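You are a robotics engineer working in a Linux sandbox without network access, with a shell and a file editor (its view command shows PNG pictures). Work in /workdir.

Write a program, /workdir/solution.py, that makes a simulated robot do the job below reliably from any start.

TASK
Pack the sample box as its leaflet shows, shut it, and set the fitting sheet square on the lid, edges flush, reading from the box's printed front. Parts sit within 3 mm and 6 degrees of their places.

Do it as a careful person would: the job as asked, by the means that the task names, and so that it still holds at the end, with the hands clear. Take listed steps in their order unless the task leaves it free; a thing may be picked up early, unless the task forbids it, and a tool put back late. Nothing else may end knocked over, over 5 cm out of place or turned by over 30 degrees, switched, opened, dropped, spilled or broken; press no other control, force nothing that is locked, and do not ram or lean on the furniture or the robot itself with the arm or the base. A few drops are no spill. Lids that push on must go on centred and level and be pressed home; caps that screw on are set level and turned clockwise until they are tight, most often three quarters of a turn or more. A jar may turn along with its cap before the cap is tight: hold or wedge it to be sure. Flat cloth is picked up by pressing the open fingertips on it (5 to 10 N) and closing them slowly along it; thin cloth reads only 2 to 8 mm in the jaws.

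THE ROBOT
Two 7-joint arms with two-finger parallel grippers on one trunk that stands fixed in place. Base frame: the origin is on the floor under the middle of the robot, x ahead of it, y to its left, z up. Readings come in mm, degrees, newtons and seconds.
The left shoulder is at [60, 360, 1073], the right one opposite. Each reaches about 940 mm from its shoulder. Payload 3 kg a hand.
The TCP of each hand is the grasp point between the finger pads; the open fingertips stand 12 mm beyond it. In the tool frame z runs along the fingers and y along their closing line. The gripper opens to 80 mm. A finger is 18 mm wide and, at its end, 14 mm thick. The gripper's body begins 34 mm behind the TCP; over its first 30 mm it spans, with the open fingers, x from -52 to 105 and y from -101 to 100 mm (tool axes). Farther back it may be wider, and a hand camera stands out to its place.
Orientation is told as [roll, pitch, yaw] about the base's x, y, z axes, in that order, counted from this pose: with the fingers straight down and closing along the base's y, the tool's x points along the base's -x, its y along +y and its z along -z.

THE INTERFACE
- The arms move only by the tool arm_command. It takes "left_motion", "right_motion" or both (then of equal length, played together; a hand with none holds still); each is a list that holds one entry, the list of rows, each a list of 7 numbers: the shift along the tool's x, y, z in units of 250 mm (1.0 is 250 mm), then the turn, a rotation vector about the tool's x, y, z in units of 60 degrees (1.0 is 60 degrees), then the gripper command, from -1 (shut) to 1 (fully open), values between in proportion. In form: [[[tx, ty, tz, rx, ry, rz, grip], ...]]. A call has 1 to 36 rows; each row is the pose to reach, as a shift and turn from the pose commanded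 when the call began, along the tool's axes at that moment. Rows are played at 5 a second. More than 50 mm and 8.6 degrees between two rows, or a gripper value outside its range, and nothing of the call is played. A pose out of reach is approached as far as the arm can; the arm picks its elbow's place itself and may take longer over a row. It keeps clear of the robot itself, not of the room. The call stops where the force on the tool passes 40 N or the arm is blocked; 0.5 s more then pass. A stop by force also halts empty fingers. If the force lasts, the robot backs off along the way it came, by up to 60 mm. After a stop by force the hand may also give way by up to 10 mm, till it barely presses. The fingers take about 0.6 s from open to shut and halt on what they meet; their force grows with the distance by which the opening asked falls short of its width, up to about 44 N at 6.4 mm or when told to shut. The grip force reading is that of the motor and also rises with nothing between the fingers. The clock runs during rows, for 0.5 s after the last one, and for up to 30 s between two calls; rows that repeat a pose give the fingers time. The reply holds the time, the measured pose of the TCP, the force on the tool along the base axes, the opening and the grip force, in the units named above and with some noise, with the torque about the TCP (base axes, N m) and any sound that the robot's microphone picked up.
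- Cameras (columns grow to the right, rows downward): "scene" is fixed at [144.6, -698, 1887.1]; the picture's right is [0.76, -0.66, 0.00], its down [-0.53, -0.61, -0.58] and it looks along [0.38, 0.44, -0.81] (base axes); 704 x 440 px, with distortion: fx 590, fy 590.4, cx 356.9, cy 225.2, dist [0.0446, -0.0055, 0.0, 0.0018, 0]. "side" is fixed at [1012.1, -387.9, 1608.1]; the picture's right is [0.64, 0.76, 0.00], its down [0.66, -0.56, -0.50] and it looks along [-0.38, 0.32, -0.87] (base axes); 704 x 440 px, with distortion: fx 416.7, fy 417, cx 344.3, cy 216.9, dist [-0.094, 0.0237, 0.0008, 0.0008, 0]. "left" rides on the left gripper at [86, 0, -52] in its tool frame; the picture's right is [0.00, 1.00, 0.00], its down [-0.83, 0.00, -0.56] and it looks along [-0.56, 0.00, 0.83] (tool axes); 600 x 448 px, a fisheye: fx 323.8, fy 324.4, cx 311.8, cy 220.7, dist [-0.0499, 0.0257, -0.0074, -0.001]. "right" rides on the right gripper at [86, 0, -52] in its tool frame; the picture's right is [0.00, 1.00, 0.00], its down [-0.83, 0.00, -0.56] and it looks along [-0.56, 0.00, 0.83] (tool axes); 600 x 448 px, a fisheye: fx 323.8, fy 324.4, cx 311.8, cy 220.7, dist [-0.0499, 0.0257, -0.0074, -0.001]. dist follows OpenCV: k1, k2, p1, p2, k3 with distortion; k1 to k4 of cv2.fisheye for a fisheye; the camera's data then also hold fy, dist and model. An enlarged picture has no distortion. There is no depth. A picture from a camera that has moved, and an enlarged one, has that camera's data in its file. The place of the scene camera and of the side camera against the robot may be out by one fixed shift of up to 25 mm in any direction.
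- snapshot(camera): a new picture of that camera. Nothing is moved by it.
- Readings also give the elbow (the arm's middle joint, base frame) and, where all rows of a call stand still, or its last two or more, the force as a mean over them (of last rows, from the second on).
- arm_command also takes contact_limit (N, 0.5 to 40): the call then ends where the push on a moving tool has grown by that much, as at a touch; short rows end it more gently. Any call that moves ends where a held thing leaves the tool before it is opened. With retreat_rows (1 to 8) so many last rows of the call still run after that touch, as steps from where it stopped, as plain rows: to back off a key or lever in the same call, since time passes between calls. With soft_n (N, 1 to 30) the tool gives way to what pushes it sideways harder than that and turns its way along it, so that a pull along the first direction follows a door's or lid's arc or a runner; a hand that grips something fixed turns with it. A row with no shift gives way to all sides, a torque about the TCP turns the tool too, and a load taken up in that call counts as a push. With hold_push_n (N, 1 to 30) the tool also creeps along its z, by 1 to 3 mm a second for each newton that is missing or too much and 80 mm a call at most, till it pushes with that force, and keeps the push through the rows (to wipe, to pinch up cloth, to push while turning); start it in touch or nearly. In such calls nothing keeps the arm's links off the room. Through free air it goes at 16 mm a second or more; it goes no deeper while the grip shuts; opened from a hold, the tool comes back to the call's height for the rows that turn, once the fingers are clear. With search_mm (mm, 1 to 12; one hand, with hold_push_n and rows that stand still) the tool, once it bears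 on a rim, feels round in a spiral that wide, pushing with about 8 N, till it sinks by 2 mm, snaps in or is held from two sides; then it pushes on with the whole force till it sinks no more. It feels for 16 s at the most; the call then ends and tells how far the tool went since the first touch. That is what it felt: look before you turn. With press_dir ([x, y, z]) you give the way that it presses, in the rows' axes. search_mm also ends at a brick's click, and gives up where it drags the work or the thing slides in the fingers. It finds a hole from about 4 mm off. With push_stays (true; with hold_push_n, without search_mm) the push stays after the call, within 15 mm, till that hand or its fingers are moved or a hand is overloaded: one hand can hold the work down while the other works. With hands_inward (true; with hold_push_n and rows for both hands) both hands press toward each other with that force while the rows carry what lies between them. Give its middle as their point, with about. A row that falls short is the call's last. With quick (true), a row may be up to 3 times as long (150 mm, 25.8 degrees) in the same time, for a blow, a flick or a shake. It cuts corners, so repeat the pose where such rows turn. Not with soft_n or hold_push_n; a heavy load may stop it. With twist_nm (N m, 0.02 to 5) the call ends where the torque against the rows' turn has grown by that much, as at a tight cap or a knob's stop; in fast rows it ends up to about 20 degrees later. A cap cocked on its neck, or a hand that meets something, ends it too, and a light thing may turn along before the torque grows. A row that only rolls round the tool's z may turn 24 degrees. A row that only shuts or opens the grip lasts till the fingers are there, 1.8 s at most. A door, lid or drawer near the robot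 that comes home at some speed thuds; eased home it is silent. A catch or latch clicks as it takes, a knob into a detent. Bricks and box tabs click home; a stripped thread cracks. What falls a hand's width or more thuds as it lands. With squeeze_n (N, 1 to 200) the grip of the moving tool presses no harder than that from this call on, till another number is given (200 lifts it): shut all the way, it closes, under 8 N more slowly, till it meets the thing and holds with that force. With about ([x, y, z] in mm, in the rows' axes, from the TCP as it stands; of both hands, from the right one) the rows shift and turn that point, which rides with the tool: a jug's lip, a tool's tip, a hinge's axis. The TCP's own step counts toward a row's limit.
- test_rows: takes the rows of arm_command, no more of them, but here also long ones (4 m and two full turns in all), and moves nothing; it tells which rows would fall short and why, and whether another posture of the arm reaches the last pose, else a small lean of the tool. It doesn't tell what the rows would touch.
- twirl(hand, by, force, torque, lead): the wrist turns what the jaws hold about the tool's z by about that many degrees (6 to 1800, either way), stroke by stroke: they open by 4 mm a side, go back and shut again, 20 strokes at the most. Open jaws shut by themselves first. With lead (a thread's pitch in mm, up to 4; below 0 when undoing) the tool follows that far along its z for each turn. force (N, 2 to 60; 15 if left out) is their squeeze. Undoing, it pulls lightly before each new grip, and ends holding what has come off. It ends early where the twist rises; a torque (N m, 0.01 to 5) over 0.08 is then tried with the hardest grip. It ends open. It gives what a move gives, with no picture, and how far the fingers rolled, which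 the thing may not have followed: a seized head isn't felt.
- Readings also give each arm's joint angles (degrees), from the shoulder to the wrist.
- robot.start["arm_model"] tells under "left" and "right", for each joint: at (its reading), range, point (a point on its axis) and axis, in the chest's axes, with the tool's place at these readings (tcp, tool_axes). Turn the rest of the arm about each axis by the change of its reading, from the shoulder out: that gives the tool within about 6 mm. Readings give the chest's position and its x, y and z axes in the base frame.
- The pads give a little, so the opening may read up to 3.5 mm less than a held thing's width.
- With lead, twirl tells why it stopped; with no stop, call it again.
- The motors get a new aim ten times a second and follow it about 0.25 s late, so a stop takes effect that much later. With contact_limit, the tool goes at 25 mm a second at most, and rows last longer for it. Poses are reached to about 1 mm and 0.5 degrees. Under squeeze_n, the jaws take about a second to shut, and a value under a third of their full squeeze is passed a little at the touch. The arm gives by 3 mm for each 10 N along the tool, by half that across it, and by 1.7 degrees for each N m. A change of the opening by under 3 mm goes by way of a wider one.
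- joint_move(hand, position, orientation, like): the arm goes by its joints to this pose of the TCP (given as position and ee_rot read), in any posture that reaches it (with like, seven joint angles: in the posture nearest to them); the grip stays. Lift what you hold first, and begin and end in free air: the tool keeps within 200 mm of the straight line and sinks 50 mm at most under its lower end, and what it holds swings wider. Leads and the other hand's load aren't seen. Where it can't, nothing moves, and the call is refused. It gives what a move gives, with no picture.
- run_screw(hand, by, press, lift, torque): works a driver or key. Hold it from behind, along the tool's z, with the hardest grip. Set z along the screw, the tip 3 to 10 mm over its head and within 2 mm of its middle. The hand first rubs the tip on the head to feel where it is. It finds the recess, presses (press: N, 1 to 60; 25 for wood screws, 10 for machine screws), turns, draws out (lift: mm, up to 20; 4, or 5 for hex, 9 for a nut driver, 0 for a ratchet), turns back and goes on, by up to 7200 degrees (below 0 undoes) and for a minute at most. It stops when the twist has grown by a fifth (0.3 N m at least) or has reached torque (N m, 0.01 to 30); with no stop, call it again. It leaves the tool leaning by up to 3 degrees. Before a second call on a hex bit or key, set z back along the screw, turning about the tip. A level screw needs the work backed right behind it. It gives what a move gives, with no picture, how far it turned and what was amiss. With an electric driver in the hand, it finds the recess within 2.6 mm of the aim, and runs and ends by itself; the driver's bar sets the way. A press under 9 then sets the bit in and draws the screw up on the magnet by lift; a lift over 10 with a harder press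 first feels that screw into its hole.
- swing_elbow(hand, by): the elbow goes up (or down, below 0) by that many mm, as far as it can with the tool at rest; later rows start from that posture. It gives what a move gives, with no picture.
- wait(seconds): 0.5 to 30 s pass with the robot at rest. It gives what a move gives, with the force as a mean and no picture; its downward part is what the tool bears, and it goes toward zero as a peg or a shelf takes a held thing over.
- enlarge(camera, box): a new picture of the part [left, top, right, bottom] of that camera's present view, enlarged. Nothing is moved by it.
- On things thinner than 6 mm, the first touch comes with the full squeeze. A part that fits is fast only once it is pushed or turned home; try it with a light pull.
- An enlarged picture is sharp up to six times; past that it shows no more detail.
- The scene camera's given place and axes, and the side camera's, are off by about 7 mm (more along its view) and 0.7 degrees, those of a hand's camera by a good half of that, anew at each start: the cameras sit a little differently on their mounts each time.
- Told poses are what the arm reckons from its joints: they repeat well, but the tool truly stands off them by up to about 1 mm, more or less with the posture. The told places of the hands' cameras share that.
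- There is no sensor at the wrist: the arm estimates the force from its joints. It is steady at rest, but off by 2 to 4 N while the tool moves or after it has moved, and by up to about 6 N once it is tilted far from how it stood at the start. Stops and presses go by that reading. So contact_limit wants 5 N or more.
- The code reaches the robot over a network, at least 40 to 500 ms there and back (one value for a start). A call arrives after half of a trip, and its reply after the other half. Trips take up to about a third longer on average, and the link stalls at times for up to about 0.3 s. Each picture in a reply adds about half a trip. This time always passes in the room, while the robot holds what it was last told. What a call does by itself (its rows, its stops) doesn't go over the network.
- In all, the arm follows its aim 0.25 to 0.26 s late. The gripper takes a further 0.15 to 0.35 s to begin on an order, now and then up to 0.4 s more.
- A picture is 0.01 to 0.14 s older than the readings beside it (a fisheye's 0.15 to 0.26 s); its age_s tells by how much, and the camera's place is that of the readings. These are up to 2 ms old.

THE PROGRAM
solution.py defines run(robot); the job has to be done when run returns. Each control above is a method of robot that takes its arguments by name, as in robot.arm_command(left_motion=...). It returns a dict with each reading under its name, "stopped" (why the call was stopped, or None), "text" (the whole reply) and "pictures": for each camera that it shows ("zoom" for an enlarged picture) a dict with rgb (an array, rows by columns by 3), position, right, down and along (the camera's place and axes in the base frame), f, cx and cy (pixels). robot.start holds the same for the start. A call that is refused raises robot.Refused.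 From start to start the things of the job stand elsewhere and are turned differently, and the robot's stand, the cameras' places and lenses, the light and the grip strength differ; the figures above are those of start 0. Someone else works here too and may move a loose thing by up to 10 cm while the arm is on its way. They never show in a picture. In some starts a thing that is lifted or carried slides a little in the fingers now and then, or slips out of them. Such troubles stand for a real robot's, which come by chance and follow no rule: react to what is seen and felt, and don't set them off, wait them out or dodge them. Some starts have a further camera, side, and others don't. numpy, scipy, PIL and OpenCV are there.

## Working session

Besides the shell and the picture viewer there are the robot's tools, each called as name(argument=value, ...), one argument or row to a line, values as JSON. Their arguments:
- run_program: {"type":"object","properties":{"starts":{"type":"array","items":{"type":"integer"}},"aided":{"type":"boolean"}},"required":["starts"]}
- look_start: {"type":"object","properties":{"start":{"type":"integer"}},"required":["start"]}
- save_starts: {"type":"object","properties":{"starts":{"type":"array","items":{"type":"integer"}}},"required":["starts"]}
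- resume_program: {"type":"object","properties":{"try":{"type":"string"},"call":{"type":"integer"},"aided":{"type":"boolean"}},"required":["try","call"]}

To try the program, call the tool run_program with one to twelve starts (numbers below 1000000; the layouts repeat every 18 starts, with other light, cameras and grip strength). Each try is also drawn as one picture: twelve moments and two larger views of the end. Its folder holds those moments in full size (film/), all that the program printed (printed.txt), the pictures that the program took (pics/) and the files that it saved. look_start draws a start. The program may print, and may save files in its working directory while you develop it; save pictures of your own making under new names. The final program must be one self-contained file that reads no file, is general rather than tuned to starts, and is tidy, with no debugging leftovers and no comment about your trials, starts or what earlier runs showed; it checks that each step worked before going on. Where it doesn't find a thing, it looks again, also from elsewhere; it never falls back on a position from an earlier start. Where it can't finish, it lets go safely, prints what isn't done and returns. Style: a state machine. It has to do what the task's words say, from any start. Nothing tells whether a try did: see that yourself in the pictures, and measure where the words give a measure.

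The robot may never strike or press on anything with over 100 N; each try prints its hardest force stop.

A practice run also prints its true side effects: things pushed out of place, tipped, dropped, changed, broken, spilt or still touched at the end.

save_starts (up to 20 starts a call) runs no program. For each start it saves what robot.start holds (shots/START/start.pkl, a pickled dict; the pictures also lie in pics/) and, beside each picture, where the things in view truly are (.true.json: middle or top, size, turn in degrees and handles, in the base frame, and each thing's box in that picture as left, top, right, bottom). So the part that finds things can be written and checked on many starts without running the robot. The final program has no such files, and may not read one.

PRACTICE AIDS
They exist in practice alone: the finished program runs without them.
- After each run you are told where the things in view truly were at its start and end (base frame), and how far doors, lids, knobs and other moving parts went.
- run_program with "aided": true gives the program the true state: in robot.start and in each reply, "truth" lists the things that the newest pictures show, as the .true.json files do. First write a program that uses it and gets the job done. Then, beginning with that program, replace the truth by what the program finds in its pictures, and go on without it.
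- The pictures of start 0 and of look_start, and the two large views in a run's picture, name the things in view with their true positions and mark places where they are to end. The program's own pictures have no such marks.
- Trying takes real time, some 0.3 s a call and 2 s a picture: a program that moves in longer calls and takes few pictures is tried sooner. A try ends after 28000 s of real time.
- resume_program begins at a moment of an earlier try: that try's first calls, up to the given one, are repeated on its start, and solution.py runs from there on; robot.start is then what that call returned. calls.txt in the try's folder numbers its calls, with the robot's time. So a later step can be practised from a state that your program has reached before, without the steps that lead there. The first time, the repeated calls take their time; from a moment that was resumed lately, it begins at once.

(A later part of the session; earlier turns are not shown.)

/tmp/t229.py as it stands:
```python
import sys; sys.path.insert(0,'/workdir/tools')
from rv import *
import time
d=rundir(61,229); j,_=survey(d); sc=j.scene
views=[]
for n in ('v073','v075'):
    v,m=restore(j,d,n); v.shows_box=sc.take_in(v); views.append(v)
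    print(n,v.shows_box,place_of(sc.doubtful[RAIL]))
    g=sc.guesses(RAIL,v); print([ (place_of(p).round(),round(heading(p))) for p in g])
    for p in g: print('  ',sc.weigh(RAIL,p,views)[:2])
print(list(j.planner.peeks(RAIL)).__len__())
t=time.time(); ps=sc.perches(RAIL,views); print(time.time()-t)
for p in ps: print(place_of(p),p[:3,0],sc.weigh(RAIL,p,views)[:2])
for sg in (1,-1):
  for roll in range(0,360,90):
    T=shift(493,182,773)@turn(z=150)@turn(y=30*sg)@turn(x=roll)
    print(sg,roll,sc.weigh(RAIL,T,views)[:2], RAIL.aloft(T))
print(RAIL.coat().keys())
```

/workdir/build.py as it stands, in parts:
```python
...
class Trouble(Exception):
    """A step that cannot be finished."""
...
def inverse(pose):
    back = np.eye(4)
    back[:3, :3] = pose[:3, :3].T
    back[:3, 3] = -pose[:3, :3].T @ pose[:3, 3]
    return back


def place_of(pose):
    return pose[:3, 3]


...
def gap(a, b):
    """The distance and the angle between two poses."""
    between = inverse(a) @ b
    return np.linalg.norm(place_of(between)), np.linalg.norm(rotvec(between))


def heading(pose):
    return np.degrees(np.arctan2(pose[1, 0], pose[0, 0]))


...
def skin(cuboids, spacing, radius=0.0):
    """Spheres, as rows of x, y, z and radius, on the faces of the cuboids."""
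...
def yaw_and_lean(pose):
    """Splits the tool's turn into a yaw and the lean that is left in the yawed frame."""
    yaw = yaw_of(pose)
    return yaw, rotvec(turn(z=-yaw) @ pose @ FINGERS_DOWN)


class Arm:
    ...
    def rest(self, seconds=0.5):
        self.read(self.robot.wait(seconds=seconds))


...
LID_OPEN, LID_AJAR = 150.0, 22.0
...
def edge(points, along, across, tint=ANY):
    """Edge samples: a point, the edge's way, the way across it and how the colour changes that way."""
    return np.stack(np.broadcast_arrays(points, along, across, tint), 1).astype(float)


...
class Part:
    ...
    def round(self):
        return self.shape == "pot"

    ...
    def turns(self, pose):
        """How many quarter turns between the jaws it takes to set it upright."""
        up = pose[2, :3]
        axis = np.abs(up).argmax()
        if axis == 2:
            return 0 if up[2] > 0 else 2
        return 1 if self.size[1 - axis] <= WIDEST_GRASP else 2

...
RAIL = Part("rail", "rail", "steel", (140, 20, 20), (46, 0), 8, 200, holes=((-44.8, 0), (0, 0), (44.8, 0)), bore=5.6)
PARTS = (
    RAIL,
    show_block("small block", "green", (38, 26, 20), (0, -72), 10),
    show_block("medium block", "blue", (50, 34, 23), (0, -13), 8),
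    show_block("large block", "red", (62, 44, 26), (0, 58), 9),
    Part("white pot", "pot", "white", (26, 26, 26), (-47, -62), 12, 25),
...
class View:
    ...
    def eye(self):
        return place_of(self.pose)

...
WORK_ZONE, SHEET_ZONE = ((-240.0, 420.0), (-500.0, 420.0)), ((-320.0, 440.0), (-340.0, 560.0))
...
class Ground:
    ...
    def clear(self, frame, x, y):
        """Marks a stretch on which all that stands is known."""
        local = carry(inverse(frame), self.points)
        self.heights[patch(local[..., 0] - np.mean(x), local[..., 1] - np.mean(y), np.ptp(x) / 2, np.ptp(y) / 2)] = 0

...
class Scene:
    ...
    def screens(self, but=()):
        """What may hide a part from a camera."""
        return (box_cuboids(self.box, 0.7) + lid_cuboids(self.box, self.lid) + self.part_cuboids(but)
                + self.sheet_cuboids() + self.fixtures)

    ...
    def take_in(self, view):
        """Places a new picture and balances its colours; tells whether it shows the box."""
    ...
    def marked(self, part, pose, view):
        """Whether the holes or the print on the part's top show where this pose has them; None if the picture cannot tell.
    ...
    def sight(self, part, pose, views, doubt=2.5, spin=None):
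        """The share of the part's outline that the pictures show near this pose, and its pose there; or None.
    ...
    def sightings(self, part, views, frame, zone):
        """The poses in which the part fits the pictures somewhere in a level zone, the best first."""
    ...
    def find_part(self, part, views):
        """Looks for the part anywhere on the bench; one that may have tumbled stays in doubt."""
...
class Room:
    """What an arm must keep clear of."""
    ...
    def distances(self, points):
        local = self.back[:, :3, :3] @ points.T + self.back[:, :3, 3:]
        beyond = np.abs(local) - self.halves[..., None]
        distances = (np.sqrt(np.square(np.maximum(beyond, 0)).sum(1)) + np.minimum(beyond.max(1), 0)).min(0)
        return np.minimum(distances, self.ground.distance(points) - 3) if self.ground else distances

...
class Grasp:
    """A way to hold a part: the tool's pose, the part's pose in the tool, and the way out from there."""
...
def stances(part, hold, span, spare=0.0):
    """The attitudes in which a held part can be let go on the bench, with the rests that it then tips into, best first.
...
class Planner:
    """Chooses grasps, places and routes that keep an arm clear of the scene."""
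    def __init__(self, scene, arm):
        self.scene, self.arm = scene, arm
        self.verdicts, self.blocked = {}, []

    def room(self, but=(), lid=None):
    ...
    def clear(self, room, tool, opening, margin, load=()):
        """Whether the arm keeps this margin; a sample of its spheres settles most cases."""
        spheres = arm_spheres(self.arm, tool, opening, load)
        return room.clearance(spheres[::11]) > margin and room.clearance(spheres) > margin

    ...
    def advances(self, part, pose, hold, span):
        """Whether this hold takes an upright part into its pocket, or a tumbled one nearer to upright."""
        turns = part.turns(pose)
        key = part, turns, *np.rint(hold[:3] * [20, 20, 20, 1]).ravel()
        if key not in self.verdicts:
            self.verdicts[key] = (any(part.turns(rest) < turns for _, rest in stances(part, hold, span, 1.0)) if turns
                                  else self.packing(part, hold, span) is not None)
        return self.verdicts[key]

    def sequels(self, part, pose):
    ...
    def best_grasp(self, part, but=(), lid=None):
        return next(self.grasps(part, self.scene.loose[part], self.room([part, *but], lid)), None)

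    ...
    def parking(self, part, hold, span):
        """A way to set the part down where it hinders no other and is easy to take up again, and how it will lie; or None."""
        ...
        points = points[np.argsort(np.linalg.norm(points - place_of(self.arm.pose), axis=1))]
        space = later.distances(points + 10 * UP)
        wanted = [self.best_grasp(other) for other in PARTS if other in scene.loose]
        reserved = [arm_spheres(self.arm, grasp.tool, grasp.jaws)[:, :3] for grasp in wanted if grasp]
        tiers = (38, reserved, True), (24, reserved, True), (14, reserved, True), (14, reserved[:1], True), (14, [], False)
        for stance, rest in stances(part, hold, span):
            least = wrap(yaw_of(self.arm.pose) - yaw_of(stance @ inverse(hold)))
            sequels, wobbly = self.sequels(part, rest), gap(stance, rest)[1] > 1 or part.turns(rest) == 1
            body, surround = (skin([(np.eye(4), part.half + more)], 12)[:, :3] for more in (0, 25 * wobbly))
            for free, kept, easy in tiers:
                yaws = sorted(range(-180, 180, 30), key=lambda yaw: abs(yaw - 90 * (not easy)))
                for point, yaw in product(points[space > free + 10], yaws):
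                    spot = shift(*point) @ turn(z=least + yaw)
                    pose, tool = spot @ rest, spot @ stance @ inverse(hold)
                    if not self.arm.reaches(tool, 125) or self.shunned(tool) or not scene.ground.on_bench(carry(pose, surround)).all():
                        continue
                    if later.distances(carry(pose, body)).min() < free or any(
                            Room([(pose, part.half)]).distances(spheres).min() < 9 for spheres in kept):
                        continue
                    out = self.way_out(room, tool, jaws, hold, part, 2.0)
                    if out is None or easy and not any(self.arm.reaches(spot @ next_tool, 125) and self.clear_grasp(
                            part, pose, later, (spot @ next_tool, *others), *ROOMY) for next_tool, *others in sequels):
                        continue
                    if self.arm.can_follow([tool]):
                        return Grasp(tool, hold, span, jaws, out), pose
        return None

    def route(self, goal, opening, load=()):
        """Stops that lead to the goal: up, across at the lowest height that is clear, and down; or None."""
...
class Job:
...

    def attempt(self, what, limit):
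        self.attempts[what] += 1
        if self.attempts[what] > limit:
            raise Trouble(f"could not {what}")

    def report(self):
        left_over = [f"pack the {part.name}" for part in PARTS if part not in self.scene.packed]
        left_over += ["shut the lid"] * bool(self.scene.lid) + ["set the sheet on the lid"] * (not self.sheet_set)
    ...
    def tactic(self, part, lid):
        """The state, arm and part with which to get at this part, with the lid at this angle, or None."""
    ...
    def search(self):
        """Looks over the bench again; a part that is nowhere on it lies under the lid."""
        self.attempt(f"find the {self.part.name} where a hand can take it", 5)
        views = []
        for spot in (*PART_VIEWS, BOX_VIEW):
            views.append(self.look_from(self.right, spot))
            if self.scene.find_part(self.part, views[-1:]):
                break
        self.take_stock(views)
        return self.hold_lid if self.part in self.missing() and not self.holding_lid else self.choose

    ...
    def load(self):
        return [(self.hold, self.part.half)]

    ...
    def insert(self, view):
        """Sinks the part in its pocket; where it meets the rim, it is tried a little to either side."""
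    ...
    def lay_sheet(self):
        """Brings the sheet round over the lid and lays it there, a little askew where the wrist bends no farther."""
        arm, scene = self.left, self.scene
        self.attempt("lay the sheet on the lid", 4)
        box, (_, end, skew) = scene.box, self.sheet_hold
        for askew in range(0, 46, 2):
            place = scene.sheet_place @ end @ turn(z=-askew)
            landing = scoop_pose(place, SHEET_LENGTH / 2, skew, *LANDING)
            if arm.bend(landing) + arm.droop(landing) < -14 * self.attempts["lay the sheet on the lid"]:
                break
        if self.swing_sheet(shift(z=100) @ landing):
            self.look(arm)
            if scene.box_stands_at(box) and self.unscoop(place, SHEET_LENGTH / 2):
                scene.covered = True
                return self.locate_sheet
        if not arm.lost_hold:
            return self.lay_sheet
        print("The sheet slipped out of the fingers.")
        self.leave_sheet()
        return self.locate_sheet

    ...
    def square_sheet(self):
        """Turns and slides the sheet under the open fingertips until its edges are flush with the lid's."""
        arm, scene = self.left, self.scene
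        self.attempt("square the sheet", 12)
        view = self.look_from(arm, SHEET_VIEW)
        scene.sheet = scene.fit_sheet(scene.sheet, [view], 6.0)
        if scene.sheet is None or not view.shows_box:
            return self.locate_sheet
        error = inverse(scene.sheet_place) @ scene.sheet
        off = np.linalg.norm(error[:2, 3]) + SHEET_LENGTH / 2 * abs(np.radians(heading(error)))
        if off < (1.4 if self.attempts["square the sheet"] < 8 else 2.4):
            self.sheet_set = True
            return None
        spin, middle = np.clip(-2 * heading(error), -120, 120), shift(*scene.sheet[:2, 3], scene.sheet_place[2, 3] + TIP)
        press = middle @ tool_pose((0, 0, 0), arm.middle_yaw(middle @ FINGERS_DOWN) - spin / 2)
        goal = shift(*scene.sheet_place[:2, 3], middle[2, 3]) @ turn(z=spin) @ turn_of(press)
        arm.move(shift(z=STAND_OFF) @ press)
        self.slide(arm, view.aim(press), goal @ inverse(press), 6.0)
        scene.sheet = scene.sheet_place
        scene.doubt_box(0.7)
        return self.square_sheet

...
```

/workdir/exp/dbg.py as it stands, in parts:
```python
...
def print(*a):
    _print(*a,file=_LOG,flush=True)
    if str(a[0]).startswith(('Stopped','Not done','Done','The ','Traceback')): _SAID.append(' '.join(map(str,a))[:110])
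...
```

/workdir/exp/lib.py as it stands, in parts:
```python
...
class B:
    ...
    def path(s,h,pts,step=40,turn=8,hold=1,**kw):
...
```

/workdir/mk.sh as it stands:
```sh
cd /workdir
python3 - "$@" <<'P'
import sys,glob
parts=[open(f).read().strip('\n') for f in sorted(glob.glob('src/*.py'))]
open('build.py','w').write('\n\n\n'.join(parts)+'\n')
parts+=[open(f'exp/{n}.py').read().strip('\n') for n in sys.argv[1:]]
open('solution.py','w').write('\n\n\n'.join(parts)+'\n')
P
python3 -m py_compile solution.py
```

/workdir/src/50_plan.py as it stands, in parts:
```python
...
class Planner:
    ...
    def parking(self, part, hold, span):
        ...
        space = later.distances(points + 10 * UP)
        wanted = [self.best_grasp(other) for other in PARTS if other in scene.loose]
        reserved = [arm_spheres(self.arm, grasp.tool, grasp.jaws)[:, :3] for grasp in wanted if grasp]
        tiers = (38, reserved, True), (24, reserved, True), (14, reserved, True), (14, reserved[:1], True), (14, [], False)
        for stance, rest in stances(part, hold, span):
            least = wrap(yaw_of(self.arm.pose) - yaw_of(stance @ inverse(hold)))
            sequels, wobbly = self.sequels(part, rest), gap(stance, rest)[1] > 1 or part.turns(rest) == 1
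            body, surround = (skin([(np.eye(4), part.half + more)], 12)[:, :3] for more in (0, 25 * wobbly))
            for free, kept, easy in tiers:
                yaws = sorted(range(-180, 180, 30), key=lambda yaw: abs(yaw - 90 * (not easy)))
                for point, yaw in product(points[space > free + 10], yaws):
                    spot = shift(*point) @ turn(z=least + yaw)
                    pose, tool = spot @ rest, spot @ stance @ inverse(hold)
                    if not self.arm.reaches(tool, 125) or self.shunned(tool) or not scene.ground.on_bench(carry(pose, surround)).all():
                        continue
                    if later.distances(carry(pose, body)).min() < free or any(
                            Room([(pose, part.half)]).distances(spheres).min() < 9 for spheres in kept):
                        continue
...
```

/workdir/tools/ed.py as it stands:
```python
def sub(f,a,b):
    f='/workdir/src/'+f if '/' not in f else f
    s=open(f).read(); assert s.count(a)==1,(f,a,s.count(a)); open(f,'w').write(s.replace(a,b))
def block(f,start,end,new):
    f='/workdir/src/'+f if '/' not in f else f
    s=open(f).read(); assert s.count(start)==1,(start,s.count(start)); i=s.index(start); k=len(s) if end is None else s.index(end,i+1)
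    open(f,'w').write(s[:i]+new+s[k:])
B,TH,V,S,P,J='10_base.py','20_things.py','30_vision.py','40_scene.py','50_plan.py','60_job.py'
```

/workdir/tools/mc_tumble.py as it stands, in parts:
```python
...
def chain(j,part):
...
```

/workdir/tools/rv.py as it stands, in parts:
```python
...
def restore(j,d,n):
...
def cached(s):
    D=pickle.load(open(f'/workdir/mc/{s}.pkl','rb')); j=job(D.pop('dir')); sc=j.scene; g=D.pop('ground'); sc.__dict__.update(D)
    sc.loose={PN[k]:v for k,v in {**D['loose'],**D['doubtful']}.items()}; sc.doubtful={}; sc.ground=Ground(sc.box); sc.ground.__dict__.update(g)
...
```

```bash
cd /workdir && cat tools/t_perch.py | head -50; cat tools/t_exam.py | head -50
```

```text
import sys; sys.path.insert(0,'/workdir/tools')
from drops import *
from multiprocessing import Pool
def one(d):
    p,ns=episodes(d)[-1]; t=truth(d,ns,p); j,vs=load(d,ns); sc=j.scene
    sc.doubtful={PN[k]:np.array(x) for k,x in meta(d,ns[0])['doubtful'].items()}
    t0=time.time(); sight=sc.sight; sc.sight=lambda *a: True; r=[(sc.weigh(p,q,vs)[0],q,sc.fit_part(p,q,vs,1.0)[1]) for q in sc.perches(p,vs)]; dt=time.time()-t0
    s=f"{d[-12:]} {p.name} n={len(vs)} truth {t['centre']} {t['yaw']} {t['tilt']} {dt:.1f}s"
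    for w,pose,fit in r[:4]: s+=f"\n    {w:.0f} {fit.share:.2f} d={place_of(pose)-t['centre']} yaw {heading(pose):.0f} tilt {tilt(pose):.0f} marks {[sc.marked(p,pose,v) for v in vs]}"
    ims=[]
    for v in vs:
        im,M=crop(v,t['centre'],85 if p is RAIL else 50,200); pose=r[0][1]
        e=p.outline(carry(inverse(pose),v.eye)); P=carry(pose,e[:,0]); P=P[v.sees(P,sc.screens([p]))]
        for u in v.pixels(P)@M[:,:2].T+M[:,2]: cv2.circle(im,(int(u[0]*16),int(u[1]*16)),12,(255,0,255),-1,cv2.LINE_AA,4)
        ims.append(im)
    return s,np.hstack((ims+[ims[0]*0]*3)[:4])
if __name__=='__main__':
    out=Pool(2).map(one,sys.argv[1:],1); rows=[o[1] for o in out]; print('\n'.join(o[0] for o in out))
    if len(rows)%2: rows.append(rows[0]*0)
    h=len(rows)//2; cv2.imwrite('/tmp/a.png',np.hstack([np.vstack(rows[:h]),np.vstack(rows[h:])]))
import sys; sys.path.insert(0,'/workdir/tools')
from drops import *
from multiprocessing import Pool
def one(d):
    p,ns=episodes(d)[-1]; t=truth(d,ns,p); j,vs=load(d,ns); sc=j.scene
    sc.doubtful={PN[k]:np.array(x) for k,x in meta(d,ns[0])['doubtful'].items()}
    t0=time.time(); it=iter(vs); used=[]
    pk=Planner.peeks; Planner.peeks=lambda s,p: vs; j.travel=lambda *a: True; j.look=lambda a: (used.append(next(it)),used[-1])[1]; j.right.enlarge=lambda *a: None
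    j.examine(); Planner.peeks=pk; dt=time.time()-t0
    s=f"{d[-12:]} {p.name} n={len(used)} truth {t['centre']} {t['yaw']} {t['tilt']} {dt:.1f}s"
    if p not in sc.loose: return s+' MISSING'
    pose=sc.loose[p]; s+=f" d={place_of(pose)-t['centre']} yaw {heading(pose):.0f} tilt {tilt(pose):.0f}"
    j.right.pose=vs[-1].tool; t0=time.time()
    pl=j.planners[j.right]; g=pl.best_grasp(p,lid=LID_OPEN)
    s+='\n     grasp '+(f'{yaw_and_lean(g.tool)} jaws {g.jaws:.0f} adv {pl.advances(p,pose,g.hold,g.span)}' if g else 'None; tactic '+str((lambda x: x and (x[0].__name__,x[1].name,x[2].name))(j.tactic(p,LID_OPEN))))+f' {time.time()-t0:.1f}s'
    return s
import drops
_load=load
def load(d,ns):
    j0,_=survey(d); j,vs=_load(d,ns); j.scene.ground=j0.scene.ground; j.scene.fixtures=j0.scene.fixtures; return j,vs
if __name__=='__main__':
    print('\n'.join(Pool(2).map(one,sys.argv[1:],1)))
```

```bash
cd /workdir && cat >> /tmp/t229.py <<'E'
sc.doubtful.clear(); sc.loose[RAIL]=ps[0]; 
print('turns',RAIL.turns(ps[0]))
t=time.time(); tac=j.tactic(RAIL,LID_OPEN); print(tac and (tac[0].__name__,tac[1].name,tac[2].name),time.time()-t)
g=j.planners[tac[1]].best_grasp(RAIL); print(yaw_and_lean(g.tool),g.hold)
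# false rail at the leaflet's foot
del sc.loose[RAIL]; sc.upset.discard(RAIL)
v,m=restore(j,d,'v083'); sc.take_in(v); sc.loose.pop(RAIL,None)
for p in sc.sightings(RAIL,[v],sc.box,WORK_ZONE):
    print(place_of(inverse(sc.box)@p),heading(inverse(sc.box)@p),sc.marked(RAIL,p,v),sc.sight(RAIL,p,[v])[0],Room(sc.screens([RAIL])).distances(skin([(p,RAIL.half)],8)[:,:3]).min())
E
python3 /tmp/t229.py | tail -10
```

```text
-1 270 (0.0, False) True
dict_keys(['steel'])
turns 0
('pick', 'right', 'rail') 0.14245939254760742
(np.float64(147.18467317951925), array([ 6.05, 15.94, -0.  ])) [[-0.97  0.   -0.23 -4.26]
 [ 0.    1.    0.    0.  ]
 [ 0.23 -0.   -0.97 14.86]
 [ 0.    0.    0.    1.  ]]
[ 249.71 -143.52   10.  ] 92.16385819368554 None 0.6033057851239669 -4.035490232551865
[ 249.17 -131.56   10.  ] 92.1742588880213 None 0.559322033898305 -3.9735283183403
```

```bash
cd /workdir && python3 - <<'E'
import sys; sys.path.insert(0,'/workdir/tools')
from ed import *
sub(J,'''    def attempt(self, what, limit):
        self.attempts[what] += 1
        if self.attempts[what] > limit:
            raise Trouble(f"could not {what}")
''','''    def attempt(self, what, limit):
        """Counts one more attempt at this, and tells the count."""
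        self.attempts[what] += 1
        if self.attempts[what] > limit:
            raise Trouble(f"could not {what}")
        return self.attempts[what]
''')
sub(J,'''        """Looks over the bench again; a part that is nowhere on it lies under the lid."""
        self.attempt(f"find the {self.part.name} where a hand can take it", 5)
''','''        """Looks over the bench again; a part that is nowhere on it lies under the lid.

        One picture may mislead, so every other search takes them all together.
        """
        singly = self.attempt(f"find the {self.part.name} where a hand can take it", 6) % 2
''')
sub(J,"            if self.scene.find_part(self.part, views[-1:]):","            if singly and self.scene.find_part(self.part, views[-1:]):")
sub(J,'''        self.attempt("lay the sheet on the lid", 4)
''','''        count = self.attempt("lay the sheet on the lid", 4)
''')
sub(J,'''< -14 * self.attempts["lay the sheet on the lid"]:''','''< -14 * count:''')
sub(J,'''        self.attempt("square the sheet", 12)
''','''        count = self.attempt("square the sheet", 12)
''')
sub(J,'''if self.attempts["square the sheet"] < 8 else''','''if count < 8 else''')
sub(P,'''            for free, kept, easy in tiers:
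''','''            for free, kept, easy in ((85, reserved, True),) * bool(rest[2, 3] > 50) + tiers:
''')
E
grep -n "def parking" -A3 src/50_plan.py; sed -n 1,60p tools/mc_tumble.py
```

```text
340:    def parking(self, part, hold, span):
341-        """A way to set the part down where it hinders no other and is easy to take up again, and how it will lie; or None."""
342-        scene, jaws = self.scene, min(span + RELEASE_SWING, FULL_OPENING)
343-        room, later = self.room([part]), self.room([part], LID_OPEN)
import sys,time; sys.path.insert(0,'/workdir/tools')
from rv import *
# usage: parity seed part-index…   follows the whole chain of regrips for a tumbled part
def chain(j,part):
    sc=j.scene; out=''
    for step in range(9):
        for p in j.planners.values(): p.verdicts.clear()
        sc.lid=LID_OPEN; t=j.tactic(part,LID_OPEN)
        if t is None:
            t=j.tactic(part,LID_AJAR); sc.lid=LID_AJAR; out+='L'
        if t is None:
            sc.lid=LID_OPEN; r=j.planners[j.right].inching(part)
            if r is None: return out+'X'
            sc.loose[part]=r[1]@sc.loose[part]; out+='i'; continue
        st,arm,p=t; pl=j.planners[arm]
        if st.__name__=='drag':
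            sc.loose[p]=pl.dragging(p)[1]@sc.loose[p]; out+='d'; continue
        g=pl.best_grasp(p); del sc.loose[p]; arm.pose=g.stand_off
        if p is part and sc.lid==LID_OPEN and pl.packing(p,g.hold,g.span) is not None: return out+'.'
        r=pl.parking(p,g.hold,g.span)
        if r is None: return out+'P'
        sc.loose[p]=r[1]; out+=('o' if p is not part else str(p.turns(r[1])))+("'" if arm.name=='left' else '')
    return out+'?'
if __name__=='__main__':
  par,seed=int(sys.argv[1]),int(sys.argv[2]); res=[]
  for s in range(par,18,2):
    j=cached(s); sc=j.scene; base=dict(sc.loose); line=[]
    for a in (j.left,j.right): a.can_follow=lambda s: True
    for k in map(int,sys.argv[3:]):
        part=PARTS[k]
        if part not in base: continue
        sc.packed={p:p.seat() for p in PARTS[:k]}; rng=np.random.default_rng(seed*1000+s*10+k)
        for _ in range(200):
            far,way,yaw=rng.uniform(0,80),rng.uniform(0,360),rng.uniform(0,360)
            rests=[r for r in part.rests[1:] if not(part is RAIL and abs(r[2,0])>.5)]; rest=rests[rng.integers(len(rests))]
            if part.round and rng.random()<.5: rest=part.rests[2]
            pose=shift(*(place_of(base[part])[:2]+[far*cos(way),far*sin(way)]),TABLE)@turn(z=yaw)@part.grounded(rest)
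            sc.lid=LID_OPEN; sc.loose={p:q for p,q in base.items() if p not in PARTS[:k]}; sc.loose[part]=pose
            room=j.planners[j.right].room([part]); body=skin([(pose,part.half)],8)[:,:3]
            if room.distances(body).min()>3 and body[:,0].min()>440: break
        t0=time.time(); c=chain(j,part); res.append((s,k,pose,c,time.time()-t0)); line.append(f'{k}:{c}')
    print(s,*line,flush=True)
    pickle.dump(res,open(f'/tmp/mt{par}_{seed}.pkl','wb'))
```

```bash
cd /workdir && python3 - <<'E'
import sys; sys.path.insert(0,'/workdir/tools')
from ed import *
sub(P,'''            for free, kept, easy in ((85, reserved, True),) * bool(rest[2, 3] > 50) + tiers:
''','''            for free, kept, easy in tiers:
                fall = wobbly * (25 + rest[2, 3] * (free > 20))
                body, surround = (skin([(np.eye(4), part.half + more)], 12)[:, :3] for more in (0, fall))
''')
sub(P,'''            body, surround = (skin([(np.eye(4), part.half + more)], 12)[:, :3] for more in (0, 25 * wobbly))
''','')
sub(P,'''        """A way to set the part down where it hinders no other and is easy to take up again, and how it will lie; or None."""
''','''        """A way to set the part down where it hinders no other and is easy to take up again, and how it will lie; or None.

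        A part that may topple keeps away from the bench's edge.
        """
''')
E
sh mk.sh dbg; (timeout 500 python3 tools/mc_tumble.py 0 7 0 4 > /tmp/m0.txt 2>&1 & timeout 500 python3 tools/mc_tumble.py 1 7 0 4 > /tmp/m1.txt 2>&1; wait); cat /tmp/m0.txt /tmp/m1.txt; python3 -c "
import pickle
for p in (0,1): print([round(r[4]) for r in pickle.load(open(f'/tmp/mt{p}_7.pkl','rb'))])"
```

```text
0 0:210. 4:0.
2 0:d10. 4:0.
4 0:210. 4:10.
6 0:10. 4:0.
8 0:110. 4:0.
10 0:10. 4:10.
12 0:210. 4:0.
14 0:211111111? 4:0.
16 0:L10. 4:10.
1 0:2110. 4:10.
3 0:10. 4:10.
5 0:d10. 4:0.
7 0:210. 4:0.
9 0:10. 4:0.
11 0:10. 4:10.
13 0:210. 4:0.
15 0:210. 4:10.
17 0:d10. 4:0.
[5, 1, 27, 1, 7, 5, 4, 0, 7, 1, 3, 3, 4, 0, 50, 1, 5, 3]
[17, 5, 6, 4, 17, 3, 6, 1, 6, 2, 4, 3, 8, 1, 6, 5, 11, 1]
```

```bash
cd /workdir && cat > /tmp/t14.py <<'E'
import sys,time; sys.path.insert(0,'/workdir/tools')
from rv import *
import mc_tumble
res=[r for p in (0,1) for r in pickle.load(open(f'/tmp/mt{p}_7.pkl','rb')) if r[1]==0 and r[0] in (14,1,8)]
for s,k,pose,c,_ in res:
    j=cached(s); sc=j.scene
    for a in (j.left,j.right): a.can_follow=lambda s: True
    sc.loose[RAIL]=pose
    f=Planner.parking
    def g(self,part,hold,span):
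        r=f(self,part,hold,span); print('   ',self.arm.name,'hold',place_of(hold).round(),'->',r and (place_of(inverse(sc.box)@r[1]).round(),place_of(r[1]).round(),r[1][2,:3].round(),yaw_and_lean(r[0].tool))); return r
    Planner.parking=g
    print(s,place_of(pose).round(),pose[2,:3].round(),mc_tumble.chain(j,RAIL)); Planner.parking=f
E
python3 /tmp/t14.py
```

```text
    right hold [43.  0. 22.] -> (array([ 135., -210.,   70.]), array([ 782., -223.,  800.]), array([1., 0., 0.]), (np.float64(100.35034778142344), array([  0., -72.,   0.])))
    right hold [ 0.  0. 74.] -> (array([ 135., -225.,   70.]), array([ 784., -238.,  800.]), array([1., 0., 0.]), (np.float64(10.350347781423462), array([0., 0., 0.])))
    right hold [-41.   0.  26.] -> (array([ 150., -225.,   10.]), array([ 799., -236.,  740.]), array([0., 0., 1.]), (np.float64(100.35034778142347), array([ -0., -24.,  -0.])))
8 [ 786. -291.  740.] [ 0. -1.  0.] 110.
    right hold [-2.  0. 14.] -> (array([-120., -255.,   10.]), array([ 475., -294.,  740.]), array([ 0., -1.,  0.]), (np.float64(114.80508320955813), array([ 0.,  8., -0.])))
    right hold [41.  0. 27.] -> (array([ -30., -135.,   70.]), array([ 560., -170.,  800.]), array([1., 0., 0.]), (np.float64(174.80508320955815), array([ -0., -66.,  -0.])))
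    right hold [36.  0. 32.] -> (array([ -30., -135.,   70.]), array([ 560., -170.,  800.]), array([1., 0., 0.]), (np.float64(84.80508320955812), array([ -0., -54.,   0.])))
    right hold [36.  0. 32.] -> (array([ -30., -135.,   70.]), array([ 560., -170.,  800.]), array([1., 0., 0.]), (np.float64(84.80508320955812), array([ -0., -54.,   0.])))
    right hold [36.  0. 32.] -> (array([ -30., -135.,   70.]), array([ 560., -170.,  800.]), array([1., 0., 0.]), (np.float64(84.80508320955812), array([ -0., -54.,   0.])))
    right hold [36.  0. 32.] -> (array([ -30., -135.,   70.]), array([ 560., -170.,  800.]), array([1., 0., 0.]), (np.float64(84.80508320955812), array([ -0., -54.,   0.])))
    right hold [36.  0. 32.] -> (array([ -30., -135.,   70.]), array([ 560., -170.,  800.]), array([1., 0., 0.]), (np.float64(84.80508320955812), array([ -0., -54.,   0.])))
    right hold [36.  0. 32.] -> (array([ -30., -135.,   70.]), array([ 560., -170.,  800.]), array([1., 0., 0.]), (np.float64(84.80508320955812), array([ -0., -54.,   0.])))
    right hold [36.  0. 32.] -> (array([ -30., -135.,   70.]), array([ 560., -170.,  800.]), array([1., 0., 0.]), (np.float64(84.80508320955812), array([ -0., -54.,   0.])))
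14 [ 816. -302.  740.] [ 0. -1.  0.] 211111111?
    right hold [52.  0. -0.] -> (array([-165.,   60.,   10.]), array([533., 177., 740.]), array([ 0., -1.,  0.]), (np.float64(103.25228716300512), array([  0., -16.,  -0.])))
    right hold [43.  0. 22.] -> (array([-135.,  -90.,   70.]), array([536.,  24., 800.]), array([1., 0., 0.]), (np.float64(133.25228716300512), array([ -0., -72.,  -0.])))
    right hold [ 0.  0. 74.] -> (array([-135.,  -90.,   70.]), array([536.,  24., 800.]), array([1., 0., 0.]), (np.float64(103.25228716300512), array([ 0., -0., -0.])))
    right hold [43.  0. 22.] -> (array([-150.,   30.,   10.]), array([542., 145., 740.]), array([0., 0., 1.]), (np.float64(103.25228716300512), array([-0., 24.,  0.])))
1 [ 829. -179.  740.] [ 0. -1.  0.] 2110.
```

```bash
cd /workdir && cat > /tmp/t14b.py <<'E'
import sys,time; sys.path.insert(0,'/workdir/tools')
from rv import *
import mc_tumble
res=[r for p in (0,1) for r in pickle.load(open(f'/tmp/mt{p}_7.pkl','rb')) if r[1]==0 and r[0] in (14,)]
s,k,pose,c,_=res[0]
j=cached(s); sc=j.scene
for a in (j.left,j.right): a.can_follow=lambda s: True
sc.loose[RAIL]=pose; pl=j.planners[j.right]
for i in range(3):
    g=pl.best_grasp(RAIL); del sc.loose[RAIL]; j.right.pose=g.stand_off
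    print('adv',pl.advances(RAIL,pose,g.hold,g.span),yaw_and_lean(g.tool),[(RAIL.turns(r),round(gap(st,r)[1]),yaw_and_lean(st@inverse(g.hold))[1].round()) for st,r in stances(RAIL,g.hold,g.span)])
    r=pl.parking(RAIL,g.hold,g.span); pose=sc.loose[RAIL]=r[1]
print({p.name:place_of(q).round() for p,q in sc.loose.items()},place_of(sc.box))
E
python3 /tmp/t14b.py; grep -n "def turns" -B1 -A12 src/20_things.py
```

```text
adv False (np.float64(84.8050832095581), array([0., 8., 0.])) [(2, 0, array([0., 8., 0.]))]
adv True (np.float64(114.80508320955813), array([ 0., 24.,  0.])) [(1, 0, array([  0., -66.,   0.])), (2, 0, array([ 0., 24.,  0.]))]
adv True (np.float64(84.80508320955812), array([  0., -54.,   0.])) [(0, 3, array([ 0., 33., -0.])), (1, 0, array([ -0., -54.,   0.]))]
{'small block': array([ 730., -247.,  740.]), 'medium block': array([ 564., -303.,  741.]), 'large block': array([811., -92., 743.]), 'white pot': array([ 521., -233.,  743.]), 'orange pack': array([ 649., -242.,  742.]), 'yellow pot': array([ 723., -159.,  744.]), 'rail': array([ 560., -170.,  800.])} [584.09 -34.17 729.86]
149-
150:    def turns(self, pose):
151-        """How many quarter turns between the jaws it takes to set it upright."""
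152-        up = pose[2, :3]
153-        axis = np.abs(up).argmax()
154-        if axis == 2:
155-            return 0 if up[2] > 0 else 2
156-        return 1 if self.size[1 - axis] <= WIDEST_GRASP else 2
157-
158-    def aloft(self, pose):
159-        """Whether it lies too high to rest on the bench alone."""
160-        return pose[2, 3] > TABLE + self.half[np.abs(pose[2, :3]).argmax()] + 2.5
161-
162-    def grounded(self, attitude):
```

```bash
cd /workdir && python3 - <<'E'
import sys; sys.path.insert(0,'/workdir/tools')
from ed import *
sub(P,"        self.verdicts, self.blocked = {}, []\n","        self.verdicts, self.blocked, self.futile = {}, [], {part: [] for part in PARTS}\n")
sub(P,'''        return self.verdicts[key]
''','''        return self.verdicts[key] and not (turns and any(np.all(np.less(gap(hold, old), (6, 5))) for old in self.futile[part]))
''')
sub(P,'''                        return Grasp(tool, hold, span, jaws, out), pose
        return None
''','''                        return Grasp(tool, hold, span, jaws, out), pose
            self.futile[part].append(hold)
        return None
''')
sub(P,'''        A part that may topple keeps away from the bench's edge.
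''','''        A part that may topple keeps away from the bench's edge. A hold that finds no room for its best stance is futile.
''')
E
sh mk.sh dbg; python3 /tmp/t14.py | sed -n 5,16p | cut -c1-200
```

```text
    right hold [-2.  0. 14.] -> (array([-120., -255.,   10.]), array([ 475., -294.,  740.]), array([ 0., -1.,  0.]), (np.float64(114.80508320955813), array([ 0.,  8., -0.])))
    right hold [41.  0. 27.] -> (array([ -30., -135.,   70.]), array([ 560., -170.,  800.]), array([1., 0., 0.]), (np.float64(174.80508320955815), array([ -0., -66.,  -0.])))
    right hold [36.  0. 32.] -> (array([ -30., -135.,   70.]), array([ 560., -170.,  800.]), array([1., 0., 0.]), (np.float64(174.80508320955812), array([  0., -54.,  -0.])))
    right hold [-43.   0.  21.] -> (array([ 225., -285.,   10.]), array([ 821., -309.,  740.]), array([0., 0., 1.]), (np.float64(-5.194916790441895), array([  0., -21.,   0.])))
14 [ 816. -302.  740.] [ 0. -1.  0.] 2110.
    right hold [52.  0. -0.] -> (array([-165.,   60.,   10.]), array([533., 177., 740.]), array([ 0., -1.,  0.]), (np.float64(103.25228716300512), array([  0., -16.,  -0.])))
    right hold [43.  0. 22.] -> (array([-135.,  -90.,   70.]), array([536.,  24., 800.]), array([1., 0., 0.]), (np.float64(133.25228716300512), array([ -0., -72.,  -0.])))
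    right hold [ 0.  0. 74.] -> (array([-135.,  -90.,   70.]), array([536.,  24., 800.]), array([1., 0., 0.]), (np.float64(103.25228716300512), array([ 0., -0., -0.])))
    right hold [43.  0. 22.] -> (array([-150.,   30.,   10.]), array([542., 145., 740.]), array([0., 0., 1.]), (np.float64(103.25228716300512), array([-0., 24.,  0.])))
1 [ 829. -179.  740.] [ 0. -1.  0.] 2110.
```

```bash
cd /workdir && rm -rf /tmp/src_c15a && cp -r src /tmp/src_c15a && sh mk.sh dbg
```

```text
(no output)
```

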